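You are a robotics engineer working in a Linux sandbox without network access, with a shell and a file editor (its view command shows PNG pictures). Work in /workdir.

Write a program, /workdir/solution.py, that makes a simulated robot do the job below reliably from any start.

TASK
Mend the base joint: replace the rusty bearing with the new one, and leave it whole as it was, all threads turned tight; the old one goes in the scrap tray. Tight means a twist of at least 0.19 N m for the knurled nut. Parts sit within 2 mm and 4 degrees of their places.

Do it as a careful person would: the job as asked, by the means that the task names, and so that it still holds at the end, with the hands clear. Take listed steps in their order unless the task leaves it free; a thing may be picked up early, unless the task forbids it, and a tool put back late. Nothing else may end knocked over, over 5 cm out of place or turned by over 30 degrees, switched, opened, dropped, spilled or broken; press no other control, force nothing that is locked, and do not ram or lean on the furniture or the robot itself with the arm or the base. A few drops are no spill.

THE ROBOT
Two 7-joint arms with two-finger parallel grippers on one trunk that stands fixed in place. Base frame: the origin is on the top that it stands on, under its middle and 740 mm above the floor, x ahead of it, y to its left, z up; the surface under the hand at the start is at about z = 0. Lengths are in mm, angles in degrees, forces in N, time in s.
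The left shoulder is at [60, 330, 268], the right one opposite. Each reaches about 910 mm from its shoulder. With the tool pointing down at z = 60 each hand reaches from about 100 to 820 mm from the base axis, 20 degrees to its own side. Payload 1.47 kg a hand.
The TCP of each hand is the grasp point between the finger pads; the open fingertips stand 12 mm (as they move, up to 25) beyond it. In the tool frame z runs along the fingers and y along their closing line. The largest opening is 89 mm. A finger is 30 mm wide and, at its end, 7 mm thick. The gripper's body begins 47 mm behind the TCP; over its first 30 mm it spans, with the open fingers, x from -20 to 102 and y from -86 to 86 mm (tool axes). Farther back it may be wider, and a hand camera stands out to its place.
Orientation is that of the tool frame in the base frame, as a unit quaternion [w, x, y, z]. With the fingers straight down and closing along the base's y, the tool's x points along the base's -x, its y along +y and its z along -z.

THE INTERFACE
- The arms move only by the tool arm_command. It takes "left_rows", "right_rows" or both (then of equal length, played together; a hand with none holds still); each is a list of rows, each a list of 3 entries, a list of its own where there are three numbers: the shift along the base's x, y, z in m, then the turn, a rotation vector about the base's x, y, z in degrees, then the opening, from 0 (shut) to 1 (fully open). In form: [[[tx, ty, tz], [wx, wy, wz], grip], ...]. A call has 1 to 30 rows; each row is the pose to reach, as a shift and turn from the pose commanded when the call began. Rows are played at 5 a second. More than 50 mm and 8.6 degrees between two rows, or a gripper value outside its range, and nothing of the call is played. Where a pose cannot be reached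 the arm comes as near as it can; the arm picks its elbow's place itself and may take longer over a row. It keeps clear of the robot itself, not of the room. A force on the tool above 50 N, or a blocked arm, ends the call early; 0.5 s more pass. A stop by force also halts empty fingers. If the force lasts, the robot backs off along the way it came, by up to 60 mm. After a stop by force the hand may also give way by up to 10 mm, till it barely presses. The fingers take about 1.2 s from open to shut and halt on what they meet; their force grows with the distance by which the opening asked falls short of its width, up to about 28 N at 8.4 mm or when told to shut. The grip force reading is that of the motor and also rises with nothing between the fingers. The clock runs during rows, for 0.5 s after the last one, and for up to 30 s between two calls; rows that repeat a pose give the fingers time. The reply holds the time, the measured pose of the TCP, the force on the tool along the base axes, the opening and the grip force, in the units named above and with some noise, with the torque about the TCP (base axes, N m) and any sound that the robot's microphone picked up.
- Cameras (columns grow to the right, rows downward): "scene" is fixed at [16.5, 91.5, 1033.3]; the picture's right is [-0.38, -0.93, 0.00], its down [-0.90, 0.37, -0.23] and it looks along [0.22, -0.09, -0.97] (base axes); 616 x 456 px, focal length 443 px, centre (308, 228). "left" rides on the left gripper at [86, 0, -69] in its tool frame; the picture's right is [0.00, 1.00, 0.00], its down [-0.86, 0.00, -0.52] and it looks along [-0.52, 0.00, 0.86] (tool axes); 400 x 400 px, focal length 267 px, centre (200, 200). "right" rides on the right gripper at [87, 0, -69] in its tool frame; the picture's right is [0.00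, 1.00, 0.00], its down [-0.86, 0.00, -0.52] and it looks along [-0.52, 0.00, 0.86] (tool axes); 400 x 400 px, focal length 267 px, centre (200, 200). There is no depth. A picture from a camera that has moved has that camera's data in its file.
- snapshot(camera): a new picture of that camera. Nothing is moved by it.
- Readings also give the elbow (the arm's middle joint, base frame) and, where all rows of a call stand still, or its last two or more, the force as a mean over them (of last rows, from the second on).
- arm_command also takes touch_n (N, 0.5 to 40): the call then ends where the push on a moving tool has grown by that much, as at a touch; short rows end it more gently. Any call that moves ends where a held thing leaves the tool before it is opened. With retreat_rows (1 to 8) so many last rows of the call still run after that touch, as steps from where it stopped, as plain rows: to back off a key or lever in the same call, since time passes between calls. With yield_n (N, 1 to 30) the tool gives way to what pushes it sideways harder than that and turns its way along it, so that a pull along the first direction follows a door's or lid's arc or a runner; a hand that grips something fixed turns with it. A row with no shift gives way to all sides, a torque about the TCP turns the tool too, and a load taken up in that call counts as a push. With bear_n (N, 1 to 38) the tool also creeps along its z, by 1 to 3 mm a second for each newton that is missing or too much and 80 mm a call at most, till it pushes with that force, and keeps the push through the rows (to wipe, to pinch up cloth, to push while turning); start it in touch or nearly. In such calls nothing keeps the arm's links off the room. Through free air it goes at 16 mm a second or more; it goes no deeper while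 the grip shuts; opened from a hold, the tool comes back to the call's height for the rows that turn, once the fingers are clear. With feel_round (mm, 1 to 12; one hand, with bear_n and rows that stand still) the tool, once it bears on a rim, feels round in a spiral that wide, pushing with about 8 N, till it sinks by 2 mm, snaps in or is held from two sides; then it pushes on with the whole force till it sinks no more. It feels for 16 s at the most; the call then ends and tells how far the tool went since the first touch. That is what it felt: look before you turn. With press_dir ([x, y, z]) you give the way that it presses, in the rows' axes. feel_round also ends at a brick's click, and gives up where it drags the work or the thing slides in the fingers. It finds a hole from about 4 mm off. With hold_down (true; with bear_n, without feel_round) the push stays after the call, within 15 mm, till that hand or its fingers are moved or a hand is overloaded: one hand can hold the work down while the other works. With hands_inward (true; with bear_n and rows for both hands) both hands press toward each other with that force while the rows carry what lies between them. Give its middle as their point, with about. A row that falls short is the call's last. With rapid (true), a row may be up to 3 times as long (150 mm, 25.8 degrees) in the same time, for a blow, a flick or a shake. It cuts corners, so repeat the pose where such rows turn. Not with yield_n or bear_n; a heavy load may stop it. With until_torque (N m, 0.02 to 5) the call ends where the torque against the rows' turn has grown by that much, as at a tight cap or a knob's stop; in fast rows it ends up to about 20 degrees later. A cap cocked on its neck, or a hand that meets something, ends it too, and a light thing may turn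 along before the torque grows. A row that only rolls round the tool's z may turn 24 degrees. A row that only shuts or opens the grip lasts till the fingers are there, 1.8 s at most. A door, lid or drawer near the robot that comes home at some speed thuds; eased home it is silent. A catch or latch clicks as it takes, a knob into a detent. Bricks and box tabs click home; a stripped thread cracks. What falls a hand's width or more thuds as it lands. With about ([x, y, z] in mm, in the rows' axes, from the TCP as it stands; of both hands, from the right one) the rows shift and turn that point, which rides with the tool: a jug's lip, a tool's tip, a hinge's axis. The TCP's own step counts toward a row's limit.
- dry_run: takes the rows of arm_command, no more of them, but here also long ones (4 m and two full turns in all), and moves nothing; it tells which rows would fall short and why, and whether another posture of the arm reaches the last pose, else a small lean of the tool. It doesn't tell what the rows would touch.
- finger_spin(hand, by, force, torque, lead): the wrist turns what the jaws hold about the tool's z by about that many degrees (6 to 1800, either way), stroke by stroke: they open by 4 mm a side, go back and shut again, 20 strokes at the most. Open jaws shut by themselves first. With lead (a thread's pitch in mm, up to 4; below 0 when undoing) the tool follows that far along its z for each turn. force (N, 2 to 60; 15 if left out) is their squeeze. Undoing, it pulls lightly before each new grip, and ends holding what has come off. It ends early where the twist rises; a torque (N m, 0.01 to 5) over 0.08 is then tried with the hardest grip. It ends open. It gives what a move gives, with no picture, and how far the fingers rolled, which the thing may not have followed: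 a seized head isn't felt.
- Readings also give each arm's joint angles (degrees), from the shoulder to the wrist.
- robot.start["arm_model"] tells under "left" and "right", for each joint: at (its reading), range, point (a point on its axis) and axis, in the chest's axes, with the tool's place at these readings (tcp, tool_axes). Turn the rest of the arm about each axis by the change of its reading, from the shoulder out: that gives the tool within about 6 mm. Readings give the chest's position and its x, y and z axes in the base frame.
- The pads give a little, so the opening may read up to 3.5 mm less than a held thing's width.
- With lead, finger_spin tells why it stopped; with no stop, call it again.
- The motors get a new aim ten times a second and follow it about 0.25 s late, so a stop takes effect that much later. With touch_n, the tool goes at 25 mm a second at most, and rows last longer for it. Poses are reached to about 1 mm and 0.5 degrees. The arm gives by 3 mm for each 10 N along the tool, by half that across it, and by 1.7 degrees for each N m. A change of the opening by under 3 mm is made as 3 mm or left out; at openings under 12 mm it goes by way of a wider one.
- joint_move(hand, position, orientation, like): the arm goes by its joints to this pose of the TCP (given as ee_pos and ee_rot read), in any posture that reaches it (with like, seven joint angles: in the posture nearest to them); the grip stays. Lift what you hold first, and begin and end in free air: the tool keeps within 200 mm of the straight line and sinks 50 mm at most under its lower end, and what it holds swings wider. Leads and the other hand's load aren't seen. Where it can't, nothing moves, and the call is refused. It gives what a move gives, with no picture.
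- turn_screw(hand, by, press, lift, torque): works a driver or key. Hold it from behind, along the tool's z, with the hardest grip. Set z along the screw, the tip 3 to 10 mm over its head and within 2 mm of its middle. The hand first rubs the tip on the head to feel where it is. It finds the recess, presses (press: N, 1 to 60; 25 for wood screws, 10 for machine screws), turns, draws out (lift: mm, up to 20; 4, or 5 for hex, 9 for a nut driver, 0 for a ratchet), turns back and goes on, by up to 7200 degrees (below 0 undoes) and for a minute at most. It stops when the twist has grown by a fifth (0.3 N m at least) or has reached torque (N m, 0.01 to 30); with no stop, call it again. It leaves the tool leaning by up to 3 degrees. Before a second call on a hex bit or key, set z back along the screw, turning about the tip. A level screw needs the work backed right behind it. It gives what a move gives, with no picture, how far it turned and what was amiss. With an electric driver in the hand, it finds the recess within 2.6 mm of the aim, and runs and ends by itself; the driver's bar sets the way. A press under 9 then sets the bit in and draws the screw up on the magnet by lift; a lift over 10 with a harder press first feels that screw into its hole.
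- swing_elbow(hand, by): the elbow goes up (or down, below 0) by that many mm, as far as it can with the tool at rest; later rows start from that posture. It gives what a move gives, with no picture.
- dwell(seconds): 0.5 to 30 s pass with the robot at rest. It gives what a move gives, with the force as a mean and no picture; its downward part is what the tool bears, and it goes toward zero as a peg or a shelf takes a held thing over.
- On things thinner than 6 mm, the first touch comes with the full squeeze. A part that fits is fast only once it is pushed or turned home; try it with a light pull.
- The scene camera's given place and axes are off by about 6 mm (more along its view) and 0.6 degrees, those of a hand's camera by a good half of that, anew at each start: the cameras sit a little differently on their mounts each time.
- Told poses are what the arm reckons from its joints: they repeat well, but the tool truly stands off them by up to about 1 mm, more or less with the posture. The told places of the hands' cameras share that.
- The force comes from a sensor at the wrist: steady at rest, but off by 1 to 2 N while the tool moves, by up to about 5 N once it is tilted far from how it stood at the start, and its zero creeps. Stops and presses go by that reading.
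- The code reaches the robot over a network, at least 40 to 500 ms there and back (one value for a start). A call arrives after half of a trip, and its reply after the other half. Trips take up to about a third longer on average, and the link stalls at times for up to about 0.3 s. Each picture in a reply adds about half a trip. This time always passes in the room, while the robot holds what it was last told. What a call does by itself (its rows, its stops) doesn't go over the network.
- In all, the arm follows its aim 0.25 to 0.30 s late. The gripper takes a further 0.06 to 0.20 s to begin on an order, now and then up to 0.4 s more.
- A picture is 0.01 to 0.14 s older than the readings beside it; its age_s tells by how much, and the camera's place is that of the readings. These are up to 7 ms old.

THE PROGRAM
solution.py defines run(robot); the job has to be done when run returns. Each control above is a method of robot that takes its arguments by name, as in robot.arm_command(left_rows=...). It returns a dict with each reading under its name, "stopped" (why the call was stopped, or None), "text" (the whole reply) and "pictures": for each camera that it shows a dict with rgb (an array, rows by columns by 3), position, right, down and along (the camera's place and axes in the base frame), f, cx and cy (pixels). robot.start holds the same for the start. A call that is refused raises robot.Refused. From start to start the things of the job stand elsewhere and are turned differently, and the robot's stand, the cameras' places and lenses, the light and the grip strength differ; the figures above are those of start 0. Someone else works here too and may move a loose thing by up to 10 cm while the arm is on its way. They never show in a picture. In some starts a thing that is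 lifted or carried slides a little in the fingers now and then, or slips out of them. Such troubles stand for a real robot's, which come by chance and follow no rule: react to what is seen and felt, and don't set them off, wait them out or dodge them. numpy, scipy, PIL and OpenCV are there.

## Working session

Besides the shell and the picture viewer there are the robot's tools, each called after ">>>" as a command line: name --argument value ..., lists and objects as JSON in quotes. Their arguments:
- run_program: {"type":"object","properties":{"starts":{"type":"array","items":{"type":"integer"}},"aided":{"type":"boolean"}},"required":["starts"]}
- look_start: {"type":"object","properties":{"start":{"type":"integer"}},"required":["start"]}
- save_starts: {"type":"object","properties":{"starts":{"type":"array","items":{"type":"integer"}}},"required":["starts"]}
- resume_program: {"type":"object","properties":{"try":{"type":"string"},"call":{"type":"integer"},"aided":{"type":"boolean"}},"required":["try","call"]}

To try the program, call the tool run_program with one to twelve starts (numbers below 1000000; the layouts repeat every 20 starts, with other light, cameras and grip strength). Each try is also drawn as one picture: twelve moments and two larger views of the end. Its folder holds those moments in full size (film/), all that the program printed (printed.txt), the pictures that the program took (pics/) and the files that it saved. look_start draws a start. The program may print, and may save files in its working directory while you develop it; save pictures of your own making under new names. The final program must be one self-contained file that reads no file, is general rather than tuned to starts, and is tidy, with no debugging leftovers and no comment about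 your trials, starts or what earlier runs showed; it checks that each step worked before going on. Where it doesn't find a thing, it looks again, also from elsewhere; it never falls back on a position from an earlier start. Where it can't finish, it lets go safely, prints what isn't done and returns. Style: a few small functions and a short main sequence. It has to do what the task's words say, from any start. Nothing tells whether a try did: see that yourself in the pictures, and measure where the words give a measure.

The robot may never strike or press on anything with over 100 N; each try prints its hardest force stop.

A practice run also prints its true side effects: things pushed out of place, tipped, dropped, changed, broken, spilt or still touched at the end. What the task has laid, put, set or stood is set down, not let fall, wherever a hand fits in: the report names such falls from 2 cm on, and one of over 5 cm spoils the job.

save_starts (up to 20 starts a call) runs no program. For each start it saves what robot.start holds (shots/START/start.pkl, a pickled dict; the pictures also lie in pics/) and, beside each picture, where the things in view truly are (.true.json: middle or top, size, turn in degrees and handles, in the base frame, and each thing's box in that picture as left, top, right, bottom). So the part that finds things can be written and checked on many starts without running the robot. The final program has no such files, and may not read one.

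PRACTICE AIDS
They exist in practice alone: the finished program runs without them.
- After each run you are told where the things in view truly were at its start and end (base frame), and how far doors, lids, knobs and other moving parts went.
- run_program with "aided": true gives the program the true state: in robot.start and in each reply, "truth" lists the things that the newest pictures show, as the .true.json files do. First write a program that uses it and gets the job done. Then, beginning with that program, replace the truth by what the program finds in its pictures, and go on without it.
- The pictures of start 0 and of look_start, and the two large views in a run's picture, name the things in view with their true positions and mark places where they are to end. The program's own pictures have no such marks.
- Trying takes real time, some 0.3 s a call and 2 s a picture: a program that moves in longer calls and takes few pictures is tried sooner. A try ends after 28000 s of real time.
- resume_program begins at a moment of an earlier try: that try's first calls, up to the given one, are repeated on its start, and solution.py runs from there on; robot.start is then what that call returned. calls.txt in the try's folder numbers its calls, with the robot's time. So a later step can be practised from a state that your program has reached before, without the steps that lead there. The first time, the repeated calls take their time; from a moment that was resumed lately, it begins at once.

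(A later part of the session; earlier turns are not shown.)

>>> run_program --starts '[100,101,102,103,104,105,106,107,108,110,111,112]'

```text
start 100: the program ran to its end; ended at 956 s after 513 calls; force stops 0; side effects: none; picture: runs/035_start100/film.png
truly, at the start (base frame, mm): new bearing middle [170.0, 210.0, 7.0], turned 60.0 degrees; turntable plate middle [310.0, 80.0, 103.0], turned -90.0 degrees; knurled nut middle [310.0, 80.0, 117.0], turned -90.0 degrees; dust cap middle [310.0, 80.0, 132.0], turned -90.0 degrees; joint scrap top [407.0, -160.0, 4.0], turned -86.0 degrees; base joint leaflet middle [591.0, 15.0, 133.0], turned -84.0 degrees; scrap tray middle [407.0, -160.0, 11.0], turned -86.0 degrees
truly, at the end (base frame, mm): toothed pulley middle [311.0, 80.0, 88.0], turned -91.0 degrees; turntable plate middle [310.0, 80.0, 103.0], turned -91.0 degrees; knurled nut middle [310.0, 80.0, 117.0], turned -177.0 degrees; dust cap middle [310.0, 80.0, 132.0], turned -31.0 degrees; rusty bearing middle [406.0, -161.0, 11.0], turned 56.0 degrees; joint scrap top [408.0, -159.0, 4.0], turned -86.0 degrees
Trying again: the left arm did not get there (stopped in row 2 (left hand): the held thing left the tool; the commanded pose is now the measured one).
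Trying again: the left arm did not get there (stopped in row 6 (left hand): the held thing left the tool; the commanded pose is now the measured one).
The joint is mended.

start 101: the program ran to its end; ended at 771 s after 398 calls; force stops 0; side effects: none; picture: runs/035_start101/film.png
truly, at the start (base frame, mm): new bearing middle [589.0, 353.0, 7.0], turned -49.0 degrees; toothed pulley middle [347.0, 120.0, 88.0], turned -135.0 degrees; turntable plate middle [347.0, 120.0, 103.0], turned -135.0 degrees; knurled nut middle [347.0, 120.0, 117.0], turned -135.0 degrees; dust cap middle [347.0, 120.0, 132.0], turned -135.0 degrees; rusty bearing middle [347.0, 120.0, 59.0], turned -135.0 degrees; base joint leaflet middle [566.0, 0.0, 133.0], turned -146.0 degrees
truly, at the end (base frame, mm): new bearing middle [347.0, 120.0, 59.0], turned -95.0 degrees; toothed pulley middle [347.0, 120.0, 88.0], turned -134.0 degrees; turntable plate middle [347.0, 120.0, 103.0], turned -134.0 degrees; knurled nut middle [347.0, 120.0, 117.0], turned 66.0 degrees; dust cap middle [347.0, 120.0, 132.0], turned -165.0 degrees; rusty bearing middle [137.0, -42.0, 11.0], turned -138.0 degrees; joint scrap top [134.0, -47.0, 4.0], turned -134.0 degrees
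The joint is mended.

start 102: the program ran to its end; ended at 1285 s after 700 calls; force stops 1, the hardest at 50 N; side effects: none; picture: runs/035_start102/film.png
truly, at the start (base frame, mm): new bearing middle [552.0, 243.0, 7.0], turned -97.0 degrees; toothed pulley middle [347.0, 191.0, 88.0], turned -135.0 degrees; turntable plate middle [347.0, 191.0, 103.0], turned -135.0 degrees; knurled nut middle [347.0, 191.0, 117.0], turned -135.0 degrees; dust cap middle [347.0, 191.0, 132.0], turned -135.0 degrees; rusty bearing middle [347.0, 191.0, 59.0], turned -135.0 degrees; joint scrap top [190.0, 51.0, 4.0], turned -156.0 degrees; base joint leaflet middle [522.0, -38.0, 133.0], turned -139.0 degrees; scrap tray middle [190.0, 51.0, 11.0], turned -156.0 degrees
truly, at the end (base frame, mm): new bearing middle [346.0, 191.0, 59.0], turned 155.0 degrees; toothed pulley middle [347.0, 191.0, 88.0], turned -135.0 degrees; turntable plate middle [346.0, 190.0, 103.0], turned -135.0 degrees; knurled nut middle [347.0, 191.0, 117.0], turned -173.0 degrees; dust cap middle [347.0, 191.0, 132.0], turned -180.0 degrees; rusty bearing middle [191.0, 52.0, 11.0], turned -152.0 degrees; joint scrap top [191.0, 50.0, 4.0], turned -156.0 degrees
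Trying again: the left arm did not get there (stopped in row 6 (left hand): the held thing left the tool; the commanded pose is now the measured one).
Trying again: the fingers missed the new bearing.
Trying again: the fingers missed the new bearing.
Trying again: the left arm did not get there (stopped in row 7 (left hand): the held thing left the tool; the commanded pose is now the measured one).
Trying again: the brass spacer has been moved.
Trying again: the brass spacer has been moved.
The joint is mended.

start 103: the program ran to its end; ended at 673 s after 398 calls; force stops 0; side effects: none; picture: runs/035_start103/film.png
truly, at the start (base frame, mm): new bearing middle [365.0, 213.0, 7.0], turned -77.0 degrees; toothed pulley middle [360.0, 30.0, 88.0], turned -90.0 degrees; turntable plate middle [360.0, 30.0, 103.0], turned -90.0 degrees; knurled nut middle [360.0, 30.0, 117.0], turned -90.0 degrees; dust cap middle [360.0, 30.0, 132.0], turned -90.0 degrees; rusty bearing middle [360.0, 30.0, 59.0], turned -90.0 degrees; joint scrap top [388.0, -240.0, 4.0], turned -90.0 degrees; base joint leaflet middle [606.0, 135.0, 133.0], turned -95.0 degrees; scrap tray middle [388.0, -240.0, 11.0], turned -90.0 degrees
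truly, at the end (base frame, mm): new bearing middle [360.0, 30.0, 59.0], turned -56.0 degrees; toothed pulley middle [360.0, 30.0, 88.0], turned -90.0 degrees; turntable plate middle [359.0, 30.0, 103.0], turned -90.0 degrees; knurled nut middle [360.0, 30.0, 117.0], turned -96.0 degrees; dust cap middle [360.0, 30.0, 132.0], turned 15.0 degrees; rusty bearing middle [386.0, -245.0, 11.0], turned -76.0 degrees; joint scrap top [388.0, -240.0, 4.0], turned -90.0 degrees
The joint is mended.

start 104: the program ran to its end; ended at 865 s after 464 calls; force stops 1, the hardest at 50 N; side effects: none; picture: runs/035_start104/film.png
truly, at the start (base frame, mm): new bearing middle [164.0, 242.0, 7.0], turned 0.0 degrees; toothed pulley middle [210.0, 80.0, 88.0], turned -90.0 degrees; turntable plate middle [210.0, 80.0, 103.0], turned -90.0 degrees; knurled nut middle [210.0, 80.0, 117.0], turned -90.0 degrees; dust cap middle [210.0, 80.0, 132.0], turned -90.0 degrees; rusty bearing middle [210.0, 80.0, 59.0], turned -90.0 degrees; joint scrap top [274.0, -209.0, 4.0], turned -66.0 degrees; base joint leaflet middle [489.0, 26.0, 133.0], turned -95.0 degrees; scrap tray middle [274.0, -209.0, 11.0], turned -66.0 degrees
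truly, at the end (base frame, mm): new bearing middle [210.0, 80.0, 59.0], turned -63.0 degrees; toothed pulley middle [210.0, 80.0, 88.0], turned -89.0 degrees; turntable plate middle [210.0, 80.0, 103.0], turned -88.0 degrees; knurled nut middle [210.0, 80.0, 117.0], turned 125.0 degrees; dust cap middle [210.0, 80.0, 132.0], turned -15.0 degrees; rusty bearing middle [272.0, -207.0, 11.0], turned -33.0 degrees; joint scrap top [274.0, -209.0, 4.0], turned -66.0 degrees
Trying again: the left arm did not get there (stopped in row 5 (left hand): the force on the tool passed its limit at 50 N (the readings are from after the stop); the commanded pose is now the measured one).
Trying again: the brass spacer does not stand upright where it was set down.
The joint is mended.

start 105: the program ran to its end; ended at 709 s after 439 calls; force stops 0; side effects: none; picture: runs/035_start105/film.png
truly, at the start (base frame, mm): new bearing middle [191.0, 129.0, 7.0], turned -148.0 degrees; toothed pulley middle [360.0, 30.0, 88.0], turned -90.0 degrees; turntable plate middle [360.0, 30.0, 103.0], turned -90.0 degrees; knurled nut middle [360.0, 30.0, 117.0], turned -90.0 degrees; dust cap middle [360.0, 30.0, 132.0], turned -90.0 degrees; joint scrap top [388.0, -162.0, 4.0], turned -95.0 degrees; scrap tray middle [388.0, -162.0, 11.0], turned -95.0 degrees; base joint leaflet middle [656.0, -48.0, 133.0], turned -90.0 degrees
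truly, at the end (base frame, mm): toothed pulley middle [360.0, 30.0, 88.0], turned -90.0 degrees; turntable plate middle [359.0, 30.0, 103.0], turned -90.0 degrees; knurled nut middle [360.0, 30.0, 117.0], turned -101.0 degrees; dust cap middle [360.0, 30.0, 132.0], turned 15.0 degrees; rusty bearing middle [387.0, -167.0, 11.0], turned -64.0 degrees; joint scrap top [388.0, -162.0, 4.0], turned -95.0 degrees
Trying again: the fingers missed the brass spacer.
The joint is mended.

start 106: the program ran to its end; ended at 672 s after 409 calls; force stops 0; side effects: none; picture: runs/035_start106/film.png
truly, at the start (base frame, mm): new bearing middle [192.0, 204.0, 7.0], turned -90.0 degrees; turntable plate middle [260.0, 30.0, 103.0], turned -90.0 degrees; knurled nut middle [260.0, 30.0, 117.0], turned -90.0 degrees; dust cap middle [260.0, 30.0, 132.0], turned -90.0 degrees; joint scrap top [322.0, -220.0, 4.0], turned -96.0 degrees; base joint leaflet middle [551.0, 106.0, 133.0], turned -88.0 degrees; scrap tray middle [322.0, -220.0, 11.0], turned -96.0 degrees
truly, at the end (base frame, mm): toothed pulley middle [260.0, 30.0, 88.0], turned -90.0 degrees; turntable plate middle [260.0, 30.0, 103.0], turned -89.0 degrees; knurled nut middle [260.0, 30.0, 117.0], turned -160.0 degrees; dust cap middle [260.0, 30.0, 132.0], turned -60.0 degrees; rusty bearing middle [320.0, -220.0, 11.0], turned -67.0 degrees; joint scrap top [322.0, -220.0, 4.0], turned -96.0 degrees
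The joint is mended.

start 107: the program ran to its end; ended at 790 s after 450 calls; force stops 0; side effects: none; picture: runs/035_start107/film.png
truly, at the start (base frame, mm): new bearing middle [283.0, 228.0, 7.0], turned -124.0 degrees; turntable plate middle [310.0, -20.0, 103.0], turned -90.0 degrees; knurled nut middle [310.0, -20.0, 117.0], turned -90.0 degrees; dust cap middle [310.0, -20.0, 132.0], turned -90.0 degrees; joint scrap top [277.0, -267.0, 4.0], turned -115.0 degrees; base joint leaflet middle [596.0, -88.0, 133.0], turned -91.0 degrees; scrap tray middle [277.0, -267.0, 11.0], turned -115.0 degrees
truly, at the end (base frame, mm): new bearing middle [310.0, -20.0, 59.0], turned -79.0 degrees; brass spacer middle [310.0, -20.0, 71.0], turned -150.0 degrees; toothed pulley middle [311.0, -20.0, 88.0], turned -91.0 degrees; turntable plate middle [310.0, -19.0, 103.0], turned -90.0 degrees; knurled nut middle [310.0, -20.0, 117.0], turned 107.0 degrees; dust cap middle [310.0, -20.0, 132.0], turned -150.0 degrees; rusty bearing middle [273.0, -270.0, 11.0], turned -92.0 degrees; joint scrap top [277.0, -267.0, 4.0], turned -115.0 degrees
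Trying again: the left arm did not get there (stopped in row 4 (left hand): the held thing left the tool; the commanded pose is now the measured one).
The joint is mended.

start 108: the program ran to its end; ended at 2196 s after 1321 calls; force stops 0; side effects: joint nut on the floor; picture: runs/035_start108/film.png
truly, at the start (base frame, mm): new bearing middle [408.0, 21.0, 7.0], turned 37.0 degrees; toothed pulley middle [347.0, 120.0, 88.0], turned -135.0 degrees; turntable plate middle [347.0, 120.0, 103.0], turned -135.0 degrees; knurled nut middle [347.0, 120.0, 117.0], turned -135.0 degrees; dust cap middle [347.0, 120.0, 132.0], turned -135.0 degrees; joint scrap top [194.0, -28.0, 4.0], turned -160.0 degrees; base joint leaflet middle [604.0, -1.0, 133.0], turned -139.0 degrees; scrap tray middle [194.0, -28.0, 11.0], turned -160.0 degrees
truly, at the end (base frame, mm): new bearing middle [408.0, 21.0, 7.0], turned 37.0 degrees; toothed pulley middle [347.0, 120.0, 88.0], turned -135.0 degrees; turntable plate middle [347.0, 120.0, 103.0], turned -135.0 degrees; dust cap middle [337.0, 273.0, 8.0], turned -131.0 degrees; joint scrap top [194.0, -28.0, 4.0], turned -160.0 degrees
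Trying again: the left arm did not get there (stopped in row 5 (left hand): the held thing left the tool; the commanded pose is now the measured one).
Trying again: the knurled nut has been moved.
Trying again: the knurled nut has been moved.
Trying again: the left hand cannot reach the place of the knurled nut.
Trying again: the left hand cannot reach the place of the knurled nut.
Trying again: the left hand cannot reach the place of the knurled nut.
Trying again: the left hand cannot reach the place of the knurled nut.
Trying again: the left hand cannot reach the place of the knurled nut.
Trying again: the knurled nut has been moved.
The joint is not mended: the knurled nut is nowhere to be seen.

start 110: the program ran to its end; ended at 748 s after 397 calls; force stops 0; side effects: none; picture: runs/035_start110/film.png
truly, at the start (base frame, mm): new bearing middle [203.0, 222.0, 7.0], turned 115.0 degrees; turntable plate middle [160.0, 30.0, 103.0], turned -90.0 degrees; knurled nut middle [160.0, 30.0, 117.0], turned -90.0 degrees; dust cap middle [160.0, 30.0, 132.0], turned -90.0 degrees; joint scrap top [277.0, -244.0, 4.0], turned -88.0 degrees; base joint leaflet middle [459.0, -25.0, 133.0], turned -92.0 degrees; scrap tray middle [277.0, -244.0, 11.0], turned -88.0 degrees
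truly, at the end (base frame, mm): toothed pulley middle [160.0, 30.0, 88.0], turned -90.0 degrees; turntable plate middle [160.0, 30.0, 103.0], turned -90.0 degrees; knurled nut middle [160.0, 30.0, 117.0], turned -72.0 degrees; dust cap middle [160.0, 30.0, 132.0], turned -75.0 degrees; rusty bearing middle [275.0, -244.0, 11.0], turned -128.0 degrees; joint scrap top [278.0, -244.0, 4.0], turned -88.0 degrees
The joint is mended.

start 111: the program ran to its end; ended at 679 s after 408 calls; force stops 0; side effects: none; picture: runs/035_start111/film.png
truly, at the start (base frame, mm): new bearing middle [350.0, 187.0, 7.0], turned 57.0 degrees; toothed pulley middle [260.0, 30.0, 88.0], turned -90.0 degrees; turntable plate middle [260.0, 30.0, 103.0], turned -90.0 degrees; knurled nut middle [260.0, 30.0, 117.0], turned -90.0 degrees; dust cap middle [260.0, 30.0, 132.0], turned -90.0 degrees; joint scrap top [220.0, -196.0, 4.0], turned -97.0 degrees; base joint leaflet middle [537.0, -94.0, 133.0], turned -82.0 degrees; scrap tray middle [220.0, -196.0, 11.0], turned -97.0 degrees
truly, at the end (base frame, mm): toothed pulley middle [260.0, 30.0, 88.0], turned -90.0 degrees; turntable plate middle [260.0, 30.0, 103.0], turned -90.0 degrees; knurled nut middle [260.0, 30.0, 117.0], turned 156.0 degrees; dust cap middle [260.0, 30.0, 132.0], turned 159.0 degrees; rusty bearing middle [215.0, -200.0, 11.0], turned -65.0 degrees; joint scrap top [220.0, -195.0, 4.0], turned -97.0 degrees
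The joint is mended.

start 112: the program ran to its end; ended at 751 s after 421 calls; force stops 0; side effects: none; picture: runs/035_start112/film.png
truly, at the start (base frame, mm): new bearing middle [234.0, 76.0, 7.0], turned 20.0 degrees; turntable plate middle [360.0, 130.0, 103.0], turned -90.0 degrees; knurled nut middle [360.0, 130.0, 117.0], turned -90.0 degrees; dust cap middle [360.0, 130.0, 132.0], turned -90.0 degrees; joint scrap top [338.0, -141.0, 4.0], turned -64.0 degrees; base joint leaflet middle [652.0, 65.0, 133.0], turned -90.0 degrees; scrap tray middle [338.0, -141.0, 11.0], turned -64.0 degrees
truly, at the end (base frame, mm): turntable plate middle [360.0, 130.0, 103.0], turned -90.0 degrees; knurled nut middle [360.0, 130.0, 117.0], turned -45.0 degrees; dust cap middle [360.0, 130.0, 132.0], turned -90.0 degrees; rusty bearing middle [334.0, -139.0, 11.0], turned -90.0 degrees; joint scrap top [338.0, -141.0, 4.0], turned -64.0 degrees
Trying again: the fingers missed the new bearing.
The joint is mended.
```

View /workdir/runs/035_start108/film.png

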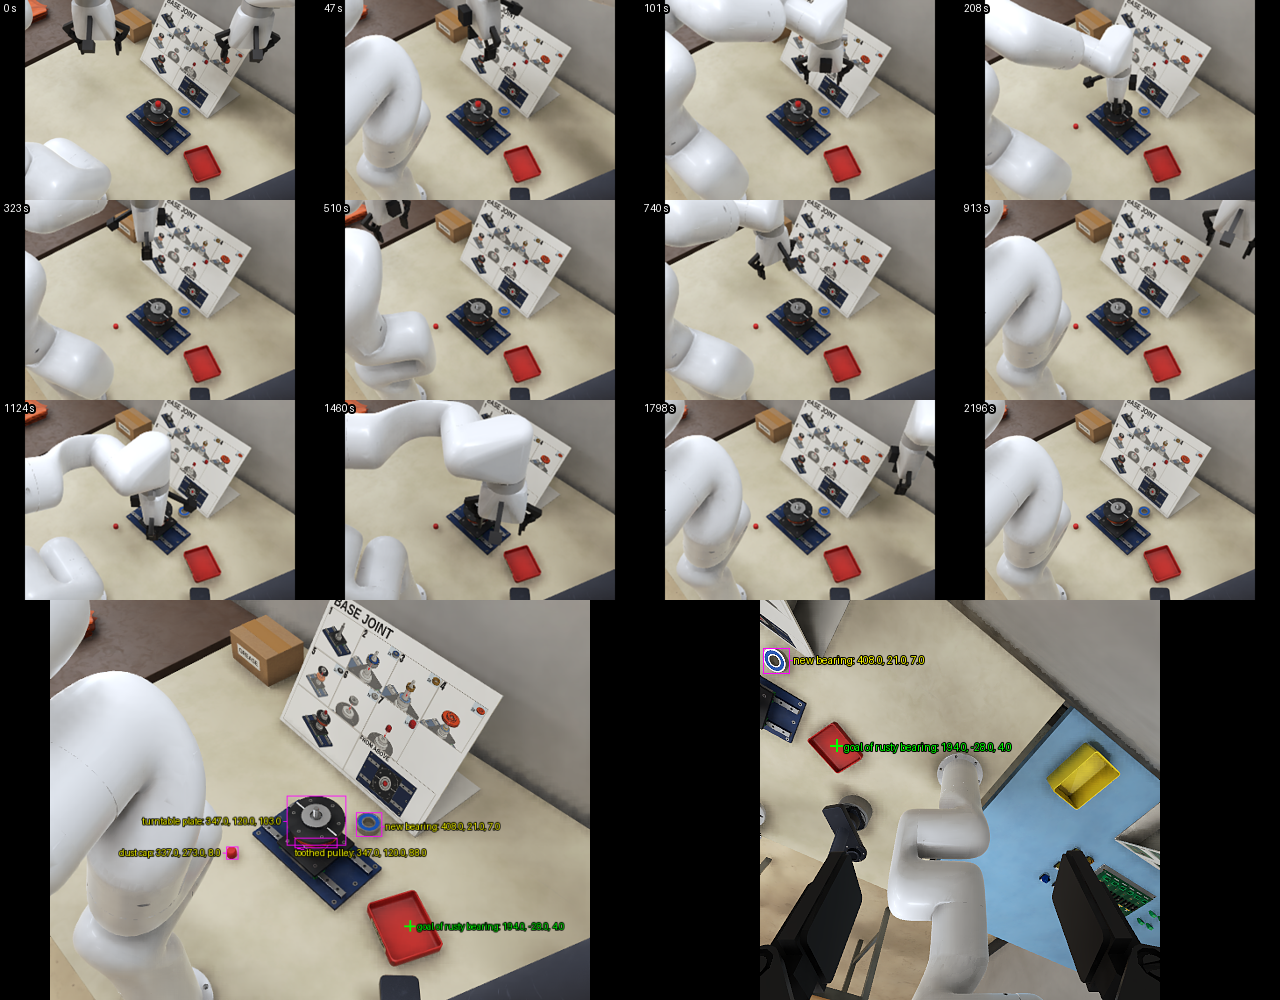

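```bash
cd /workdir; cp solution.py dev/main_v6.py; ls runs/035_start108 runs/035_start108/pics | head -30; ls runs/035_start108/pics | wc -l; awk '$2>225 && $2<300' runs/035_start108/calls.txt | tr '\n' ';' | cut -c1-1500
```

```text
runs/035_start108:
calls.txt
film
film.png
pics
printed.txt
solution.py

runs/035_start108/pics:
000_left.json
000_left.png
000_right.json
000_right.png
000_scene.json
000_scene.png
006_left.json
006_left.png
009_left.json
009_left.png
011_left.json
011_left.png
013_left.json
013_left.png
021_right.json
021_right.png
024_right.json
024_right.png
026_right.json
026_right.png
032_right.json
942
123 226.7 s arm_command;124 230.7 s arm_command;125 232.3 s arm_command;126 234.1 s arm_command;127 235.3 s arm_command;128 238.4 s arm_command;129 239.4 s arm_command;130 241.1 s arm_command;131 244.4 s arm_command;132 246.0 s arm_command;133 247.0 s arm_command;134 248.5 s arm_command;135 251.5 s arm_command;136 252.6 s arm_command;137 254.2 s arm_command;138 257.4 s arm_command;139 259.1 s arm_command;140 260.1 s arm_command;141 261.6 s arm_command;142 264.6 s arm_command;143 265.6 s arm_command;144 267.3 s arm_command;145 271.3 s arm_command;146 272.9 s arm_command;147 274.7 s arm_command;148 275.9 s arm_command;149 279.0 s arm_command;150 280.0 s arm_command;151 281.7 s arm_command;152 284.9 s arm_command;153 286.8 s arm_command;154 288.9 s arm_command;155 289.3 s dry_run;156 291.0 s arm_command;157 292.1 s arm_command;158 293.5 s arm_command;159 295.0 s arm_command;160 296.7 s arm_command;161 297.7 s arm_command;162 298.0 s snapshot;163 299.9 s arm_command;
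```

```bash
cd /workdir; ls; cmp solution.py dev/main.py && cmp solution.py dev/main_v6.py && echo same; wc solution.py; ls runs | tail -15
```

```text
dev
pics
runs
shots
solution.py
start0
same
 1173  7185 58061 solution.py
034_start70
034_start71
034_start78
035_start100
035_start101
035_start102
035_start103
035_start104
035_start105
035_start106
035_start107
035_start108
035_start110
035_start111
035_start112
```

```bash
cd /workdir; sed -n 1,420p solution.py
```

```text
"""Mend the base joint: strip the spindle, change the bearing and build the stack up again.

Lengths are in mm and angles in degrees, in the base frame unless said otherwise.
"""
from contextlib import suppress
from dataclasses import dataclass
from functools import cache, partial

import cv2
import numpy as np
from scipy.optimize import least_squares, minimize
from scipy.spatial.transform import Rotation


@dataclass(frozen=True)
class Part:
    """A round part. Heights count from its foot."""
    name: str
    radius: float
    height: float
    width: float    # diameter where the fingers take it
    band: tuple     # from what height to what height it has that diameter
    seat: float     # height of its foot above the table in the finished stack
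    colour: str
    face: tuple     # inner radius, outer radius and height of its coloured face
    top: tuple      # radius and height of each edge that shows from above, the outermost first
    bottom: tuple   # the same from below


CAP = Part("dust cap", 9.5, 15, 19, (0, 12.5), 124, "red", (0, 7, 10),
           ((9.5, 12.5), (7.2, 15)), ((9.5, 0), (5.5, 0)))
NUT = Part("knurled nut", 18, 12, 35.5, (4, 12), 110.5, "steel", (5, 18, 12),
           ((17.6, 12), (5.2, 12)), ((17.6, 4), (9.3, 0), (5.2, 0)))
PLATE = Part("turntable plate", 50, 15, 49, (6, 15), 95, "black", (32, 50, 6),
             ((50, 6), (24.8, 15), (10.6, 15)), ((50, 0), (10.6, 0)))
PULLEY = Part("toothed pulley", 43, 19, 47.5, (10, 19), 76, "orange", (24, 43, 10),
              ((43, 10.4), (24, 19), (10.4, 19)), ((43, 0), (10.4, 0)))
SPACER = Part("brass spacer", 14.5, 10, 29, (0, 10), 66, "brass", (10, 14.5, 10),
              ((14.4, 10), (10.4, 10)), ((14.4, 0), (10.4, 0)))
OLD = Part("rusty bearing", 23.5, 14, 47, (0, 14), 52, "rust", (10, 23.5, 14),
           ((23.4, 14), (10.6, 14)), ((23.4, 0), (10.6, 0)))
NEW = Part("new bearing", 23.5, 14, 47, (0, 14), 52, "blue", (13, 20.4, 14),
           ((23.3, 13.5), (20.4, 14), (13, 14)), ((23.3, .5), (20.4, 0), (13, 0)))
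STACK = (SPACER, PULLEY, PLATE, NUT, CAP)
KEYED = (PULLEY, PLATE)     # flanged parts, whose turn about the spindle matters

# Bounds of red less green, green less blue and brightness, with the table taken as white.
COLOURS = {
    "table": ((-.022, -.018, .5), (.025, .04, 1.5)),
    "pale": ((-.03, -.05, .45), (.03, .05, 1.6)),
    "steel": ((-.05, -.11, .45), (.02, -.022, 3)),
    "black": ((-.06, -.12, 0), (.04, .02, .5)),
    "navy": ((-.18, -.45, 0), (-.02, -.12, .65)),
    "blue": ((-.3, -.6, .3), (-.07, -.2, 1.2)),
    "brass": ((0, .08, .25), (.2, .4, 2)),
    "red": ((.2, -.1, .1), (1, .03, 1.2)),
    "orange": ((.2, .035, .2), (.7, .25, 1.2)),
    "rust": ((.04, -.03, .05), (.2, .06, .5)),
}
FULL = 88.9         # widest opening of the fingers
SPINDLE_STEP, SPINDLE_TIP = 107, 130
PALM = 84.5         # over the spindle, the palm keeps the TCP this high
TRAVEL = 185        # hand and load pass over the joint at this height
LOOKOUT = 300       # the hand passes over everything on the table at this height
ALOFT = 380         # from this height on, it is safe to move by the joints
RESTING = 600       # the idle hand waits at this height, clear of the other arm
TALL = 300          # height assumed for things that are not part of the job
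STROKE = 120        # the wrist rolls this far to either side of its middle
TIGHT = .3          # N m, well over the twist that the task asks for
UP = np.array([0., 0., 1.])
SHOULDERS = np.array([(60., 330.), (60., -330.)])


class Setback(Exception):
    """A step went wrong in a way that another try may mend."""


class Failure(Exception):
    """The job cannot go on."""


# ---------------------------------------------------------------- geometry

def unit(angle):
    return np.stack([np.cos(np.radians(angle)), np.sin(np.radians(angle))], -1)


def heading(vector):
    return np.degrees(np.arctan2(vector[1], vector[0]))


def wrap(angle, period=360):
    return (angle + period / 2) % period - period / 2


def apart(a, b):
    return np.linalg.norm(np.asarray(a)[..., :2] - np.asarray(b)[..., :2], axis=-1)


def normalised(vectors):
    return vectors / (np.linalg.norm(vectors, axis=-1, keepdims=True) + 1e-9)


def ring(radius, height, count=24, start=0):
    return np.c_[radius * unit(start + np.arange(count) * 360 / count), np.full(count, height)]


def grid(reach, step):
    """Offsets that fill a box; reach is its half size along x, y and z."""
    ticks = [step * np.arange(-(r // step), r // step + 1) for r in reach]
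    return np.stack(np.meshgrid(*ticks, indexing="ij"), -1).reshape(-1, 3)


def climb(score, start, reach, step=1.):
    """The best place round start, and its score, from finer and finer grids."""
    for _ in range(3):
        places = start + grid(reach, step)
        scores = score(places)
        start, reach, step = places[scores.argmax()], np.sign(reach) * step * 1.01, step / 3
    return start, scores.max()


def edges(part, axis, sight):
    """Points on the edges of a part that show along sight, from its foot, and the way across the edge at each."""
    flank = normalised(np.cross(axis, sight))
    radial = unit(np.arange(0, 360, 7.5)) @ np.array([flank, np.cross(axis, flank)])
    heights = np.linspace(part.bottom[0][1], part.top[0][1], 6)[:, None]
    points = [heights * axis + side * part.top[0][0] * flank for side in (-1, 1)]
    ways = [np.tile(axis, (12, 1))]
    for rims, facing in ((part.top, axis @ sight < 0), (part.bottom, axis @ sight > 0)):
        for radius, height in rims if facing else rims[:1]:
            shown = radial[facing | (radial @ sight < 0)]
            points.append(radius * shown + height * axis)
            ways.append(np.cross(axis, shown))
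    return np.vstack(points), np.cross(np.vstack(ways), sight)


def square_to(axis):
    """Two directions at right angles to an axis and to each other."""
    return np.linalg.svd([axis])[2][1:]


def attitude(yaw, lean):
    """The tool pointing down, its camera on the side away from yaw and raised by lean."""
    return Rotation.from_euler("ZY", [yaw, 180 + lean], degrees=True)


def fingertips(opening):
    """How far the fingertips stand beyond the TCP; they swing on an arc."""
    return np.sqrt(55 ** 2 - (opening / 2 - 9) ** 2) - 30


def up_in_tool(angle):
    """In the tool's axes, the direction that is upward when the tool leans by angle."""
    return attitude(0, angle).inv().apply(UP)


def resting_height(part, slant):
    """Height of a part's foot when it touches the ground with its axis at this slant."""
    return max(r * abs(unit(slant)[1]) - h * unit(slant)[0] for r, h in part.top + part.bottom)


@cache
def best_hold(part, slant=0, lean=0, turn=0):
    """Where a part's foot should lie in the tool's axes: well between the pads, with the fingertips off the ground.

    The part's axis slants as a tool that leans by slant; the tool takes it at lean and sets it down turn further on.
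    """
    tips, axis = fingertips(part.width), up_in_tool(lean - slant)
    feet = grid((25, 0, 30), .5) + tips * UP
    band = feet[:, None] + np.linspace(*part.band, 7)[:, None] * axis
    inset = np.clip(np.minimum(15 - abs(band[..., 0]), tips - band[..., 2]), 0, 6).mean(1)
    corners = np.array([(-15, 0, tips), (15, 0, tips)]) - feet[:, None]
    before, after = ((corners @ up_in_tool(lean + t)).min(1) + resting_height(part, slant + t) for t in (0, turn))
    if part in KEYED:
        before = np.minimum(before, (corners @ axis).min(1) - part.band[0])
    merit = inset - 10 * np.maximum(1.5 - before, 0) - .5 * np.maximum(1 - after, 0) - .02 * abs(band[:, 3, 0])
    return feet[(merit + .01 * feet[:, 2]).argmax()]


def hand_outline(part):
    """Points of the hand as it opens round a part, in the tool's axes, each with the room that it needs."""
    side = part.width / 2 + 12
    fingers = [(x, s * side, fingertips(part.width), 12) for x in (-15, 0, 15) for s in (-1, 1)]
    palm = [(x, s * y, -47, 30) for x, y in ((0, side + 45), (60, 20), (102, 20)) for s in (-1, 1)]
    wrist = [(115, 0, -80, 30), (-20, 0, -47, 20), (-45, 0, -80, 30), (-45, 0, -150, 30), (0, 0, -250, 100)]
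    return np.array(fingers + palm + wrist)


def grip_height(part):
    """Height of the TCP that takes the part from above in its place in the stack."""
    return max(PALM, part.seat + best_hold(part)[2])


CELL = 5
CELLS = (grid((450, 650, 0), CELL) + (350, 0, 0)).reshape(181, 261, 3)


# ---------------------------------------------------------------- pictures

class View:
    """A picture and the place of its camera."""

    def __init__(self, picture, mount=np.zeros(6)):
        self.picture = picture
        self.rgb = picture["rgb"].astype(np.float32)
        self.set_mount(mount)
        red, green, blue = cv2.split(cv2.GaussianBlur(self.rgb, (0, 0), .7) / self.table_colour())
        total = red + green + blue + .05
        self.hues = np.dstack([(red - green) / total, (green - blue) / total, total / 3]).astype(np.float32)

    def set_mount(self, mount):
        """Correct the told camera by a shift and a turn in its own axes."""
        told = np.array([self.picture[key] for key in ("right", "down", "along")], float)
        self.origin = self.picture["position"] + mount[:3] @ told
        self.axes = Rotation.from_rotvec(mount[3:], degrees=True).as_matrix() @ told

    def table_colour(self):
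        pixels = self.sample(self.rgb, CELLS[40:, 30:-30]).reshape(-1, 3)
        red, green, blue = pixels.T
        pale = (red > 90) & (green > blue + 3) & (blue > .65 * red) & (blue < 1.05 * red)
        return np.median(pixels[pale], 0) if pale.sum() > 30 else np.array([200., 194., 172.])

    def bare_table(self):
        """The smooth, pale regions that are about as yellow as the yellowest; walls and paper are greyer."""
        slope = np.linalg.norm(np.gradient(cv2.GaussianBlur(self.rgb, (0, 0), 1.2), axis=(0, 1)), axis=0).max(-1)
        smooth = cv2.inRange(self.hues, *COLOURS["pale"]) * (slope < 2.3)
        _, labels = cv2.connectedComponents(cv2.erode(smooth, np.ones((3, 3))), connectivity=4)
        areas = np.bincount(labels.ravel())
        yellow = np.bincount(labels.ravel(), self.hues[..., 1].ravel()) / areas
        areas[0] = 0
        table = (areas > 600) & (yellow > yellow[areas > 3000].max(initial=-.008) - .01)
        return cv2.dilate(table[labels].astype(np.uint8), np.ones((5, 5)))

    def pixels(self, points):
        local = (points - self.origin) @ self.axes.T
        centre = np.array([self.picture["cx"], self.picture["cy"]]) - .5
        return centre + self.picture["f"] * local[..., :2] / np.maximum(local[..., 2:], 1e-3)

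    def sample(self, layer, points):
        """Values of an image where the points (rows by columns by 3) show, zero outside it."""
        return cv2.remap(layer, self.pixels(points).astype(np.float32), None, cv2.INTER_LINEAR)

    def sees(self, points):
        within = abs(self.pixels(points) - (self.picture["cx"], self.picture["cy"])) < self.picture["cy"] - 15
        return within.all(-1) & (apart(points, self.origin) < 470)

    def shows(self, colour, points):
        return self.sample(cv2.inRange(self.hues, *COLOURS[colour]), points) / 255

    def joint_fit(self, places):
        """How much each place looks like the whole joint: red cap, black plate and navy base."""
        cap, plate, base = (self.shows(colour, places[:, None] + points).mean(1) for colour, points in (
            ("red", ring(4, 134, 6)), ("black", ring(40, 101)), ("navy", ring(85, 8))))
        return cap * plate * np.minimum(base / .2, 1)

    def colour_fit(self, part, feet):
        """How well the part's colour fills its face and ends round it, with its foot at these places."""
        inner, outer, height = part.face
        face = np.vstack([ring(inner + share * (outer - inner), height, 12) for share in (.25, .75)])
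        beyond = ring(outer + (10 if part is CAP else 5), height)
        inside, outside = (self.shows(part.colour, feet[:, None] + points).mean(1) for points in (face, beyond))
        return inside * (1 - outside)

    def face_fit(self, part, foot, axis=UP):
        """How much of a part's face has its colour. The nut is a mirror and may show any."""
        face = foot + axis * part.face[2] + ring(np.mean(part.face[:2]), 0)[:, :2] @ square_to(axis)
        return 1 if part is NUT else self.shows(part.colour, face[None]).mean()

    def boss_fit(self, middle):
        """How deep a dark crescent crosses the face of a nut that lies flat; only its underside has a boss."""
        rays = np.arange(6, 15.1, .25)[:, None] * unit(heading(self.origin - middle) + np.arange(-40, 41, 8))[:, None]
        grey = self.sample(self.rgb, middle + np.dstack([rays, np.full(rays.shape[:2], 4)])).mean(-1) + 1
        banks = np.minimum(np.maximum.accumulate(grey, 1), np.maximum.accumulate(grey[:, ::-1], 1)[:, ::-1])
        return np.median((1 - grey / banks).max(1))

    def patch_fit(self, part, places):
        """How well a patch of the part's colour, in whatever pose, lies on each of these places and ends round it."""
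        disc = np.c_[part.radius * np.sqrt(np.arange(.5, 36) / 36)[:, None] * unit(137.5 * np.arange(36)), np.zeros(36)]
        colours, fits = (part.colour, "steel") if part in (NEW, PLATE) else (part.colour,), []
        for height in (.6 * part.height,) if part in KEYED else (.6 * part.height, 1.5 * part.radius):
            inside, outside = places[:, None] + disc + height * UP, places[:, None] + ring(part.radius + 9, height, 18)
            filled = np.max([self.shows(colour, inside) for colour in colours], 0)
            clear = np.where(places[:, 2:] == 0, self.shows("table", outside), 1 - self.shows(part.colour, outside))
            fits.append(filled.mean(1) * clear.mean(1) ** 3)
        return np.max(fits, 0)

    def edge_fit(self, part, feet, axis=UP, gap=.8):
        """How much the picture changes across the part's edges, with its foot at these places."""
        points, across = edges(part, axis, normalised(feet.mean(0) + axis * part.height / 2 - self.origin))
        inside, outside = (self.sample(self.rgb, feet[:, None] + points + d * normalised(across)) for d in (-gap, gap))
        change = np.linalg.norm(inside - outside, axis=-1) * (inside.any(-1) & outside.any(-1))
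        return np.average(change / (change + 25), 1, np.linalg.norm(across, axis=1))

    def screw_fit(self, places):
        """How much each place looks like a bright screw head on a dark ground."""
        head, ground = (self.sample(self.rgb, places[:, None] + ring(r, 0, 12))[..., 0] for r in (2.3, 4.3))
        return (head - ground).mean(1) - (head - ground).std(1) / 2

    def locate(self, part, foot, reach, axis=UP):
        """The foot of a part within reach of a place, or None if it is not there."""
        foot, sharpness = climb(lambda feet: self.edge_fit(part, feet, axis), foot, reach)
        return foot if sharpness > .48 and (axis[2] < .9 or self.colour_fit(part, foot[None])[0] > .45) else None

    def mark_angle(self, part, foot, near=0, span=90):
        """Direction of the plate's white line or of the pulley's pins, within span of near."""
        angles = near + np.arange(-span, span, .5)
        radii, height, side, layer = ((np.arange(30, 49), 6, 3.5, self.hues[..., 2].copy()) if part is PLATE else
                                      (np.arange(16, 18.1, .5), 21.5, 4.5, -self.hues[..., 0]))
        line = np.r_[radii, -radii][:, None] * unit(angles)[:, None]
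        level = np.full(line.shape[:2], height)
        left, middle, right = (self.sample(layer, foot + np.dstack([line + s * unit(angles + 90)[:, None], level]))
                               for s in (side, 0, -side))
        ridge = np.maximum(middle - np.maximum(left, right), 0).mean(1)
        off = wrap(angles - angles[ridge.argmax()], 180)
        return angles[ridge.argmax()] + np.average(off, weights=ridge * (abs(off) < 9) + 1e-9)


def find_joint(views):
    """Roughly where the spindle stands, or None."""
    places = CELLS[30:, 45:-45].reshape(-1, 3)
    scores = np.max([view.joint_fit(places) for view in views], 0)
    return places[scores.argmax(), :2] if scores.max() > .35 else None


def find_tray(views):
    """Middle, size and direction of the red scrap tray, or None."""
    red, bare = (np.any([view.shows(colour, CELLS + z * UP) > .5 for view in views], 0)
                 for colour, z in (("red", 11), ("table", 0)))
    _, labels = cv2.connectedComponents(red.astype(np.uint8))
    for label in np.flatnonzero(np.bincount(labels[red & ~bare], minlength=1) * CELL ** 2 > 5000):
        middle, size, angle = cv2.minAreaRect(CELLS[labels == label][:, :2].astype(np.float32))
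        if 70 < min(size) and max(size) < 160:
            return np.array(middle), np.array(size), angle
    return None


def outline_fit(views, part, middles, axis, gap=.8):
    """How sharply the edges of a part show in all views, with its middle at these places."""
    return np.mean([view.edge_fit(part, middles - axis * part.height / 2, axis, gap) for view in views], 0)


def rough_poses(views, part, place, reach):
    """Middles and axes with which a part may rest within reach of a place, the likeliest first."""
    guesses = []
    for tilt in (0, 15, 30) + (55, 90) * bool(place[2] < 5) + (162, 180) * (part in (NUT, CAP)):
        for axis in ring(unit(tilt)[1], unit(tilt)[0], 1 + int(23 * unit(tilt)[1])):
            middles = place + UP * (resting_height(part, tilt) + axis[2] * part.height / 2) + grid(reach, 2)
            scores = outline_fit(views, part, middles, axis, 1.5)
            guesses.append((scores.max(), middles[scores.argmax()], axis))
    return [guess[1:] for guess in sorted(guesses, key=lambda guess: -guess[0])]


def refine_pose(views, part, middle, axis):
    """The score, the middle and the axis of the best pose near a rough one."""
    simplex = np.r_[middle, axis * part.radius] + 1.5 * np.eye(7, 6)
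    fit = minimize(lambda pose: -outline_fit(views, part, pose[None, :3], normalised(pose[3:]))[0], simplex[-1],
                   method="Nelder-Mead", options={"xatol": .1, "fatol": .001, "initial_simplex": simplex})
    return -fit.fun, fit.x[:3], normalised(fit.x[3:])


def find_pose(views, part, place, reach=(10, 10, 4)):
    """The foot and the axis of a part that lies anyhow within reach of a place, or None."""
    fits = [refine_pose(views, part, *guess) for guess in rough_poses(views, part, place, reach)[:8]]
    score, middle, axis = max(fits, key=lambda fit: fit[0])
    if abs(axis[2]) > .8:
        if part is NUT:
            side = -1 if np.mean([view.boss_fit(middle) for view in views]) > .1 else 1
            score, middle, axis = refine_pose(views, part, middle, axis * np.sign(axis[2]) * side)
        plumb = UP * np.sign(axis[2])
        flat, flat_score = climb(partial(outline_fit, views, part, axis=plumb), middle, (4, 4, 4))
        if flat_score > score - .03 or apart(axis, UP) * part.radius < 2.5:
            middle, axis = flat, plumb
    foot = middle - axis * part.height / 2
    coloured = axis[2] < .8 or np.mean([view.face_fit(part, foot, axis) for view in views]) > .35
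    return (foot, axis) if score > .53 and coloured else None


def calibrate(views, joint):
    """The camera's mounting error, the spindle's place and the plate's direction, from the plate's screws."""
    def screws(fit):
        return ring(40, 102.6, 6, fit[8] + 30) + (*fit[6:8], 0)

    def misfit(fit):
        for view in views:
            view.set_mount(fit[:6])
        errors = [view.pixels(screws(fit)[k]) - pixel for view, k, pixel in seen]
        return np.r_[np.ravel(errors) / .3, fit[:6] / (5, 5, 5, .4, .4, .4)]

    foot = np.r_[joint, PLATE.seat]
    shifts = [climb(lambda p: view.edge_fit(PLATE, p, gap=2), foot, (20, 20, 0), 2)[0] - foot for view in views]
    line = heading(sum(unit(2 * view.mark_angle(PLATE, foot + shift)) for view, shift in zip(views, shifts))) / 2
    fit = np.r_[np.zeros(6), joint, line]
    for reach in (5, 2):
        seen = []
        for view, shift in zip(views, shifts):
            found = [climb(view.screw_fit, screw + shift, (reach, reach, 0), .5) for screw in screws(fit)]
            seen += [(view, k, view.pixels(place)) for k, (place, score) in enumerate(found) if score > 12]
        if len(seen) < 3 * len(views):
            raise Setback("the plate's screws do not show")
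        fit, shifts = least_squares(misfit, fit, loss="soft_l1").x, np.zeros((len(views), 3))
    if np.median(abs(misfit(fit))) > 2:
        raise Setback("the pictures of the plate disagree")
    return fit[:6], fit[6:8], fit[8]


# ---------------------------------------------------------------- the table top

def box(middle, size, angle):
    """The cells inside a rectangle."""
    offsets = (CELLS[..., :2] - middle) @ np.array([unit(angle), unit(angle + 90)]).T
    return (abs(offsets) < np.divide(size, 2)).all(-1)


def depth(mask):
    """Each cell's distance from the edge of a mask, negative outside it."""
    inside, outside = (cv2.distanceTransform(m.astype(np.uint8), cv2.DIST_L2, 5) for m in (mask, ~mask))
    return CELL * np.clip(inside - outside, -200, 200)
```

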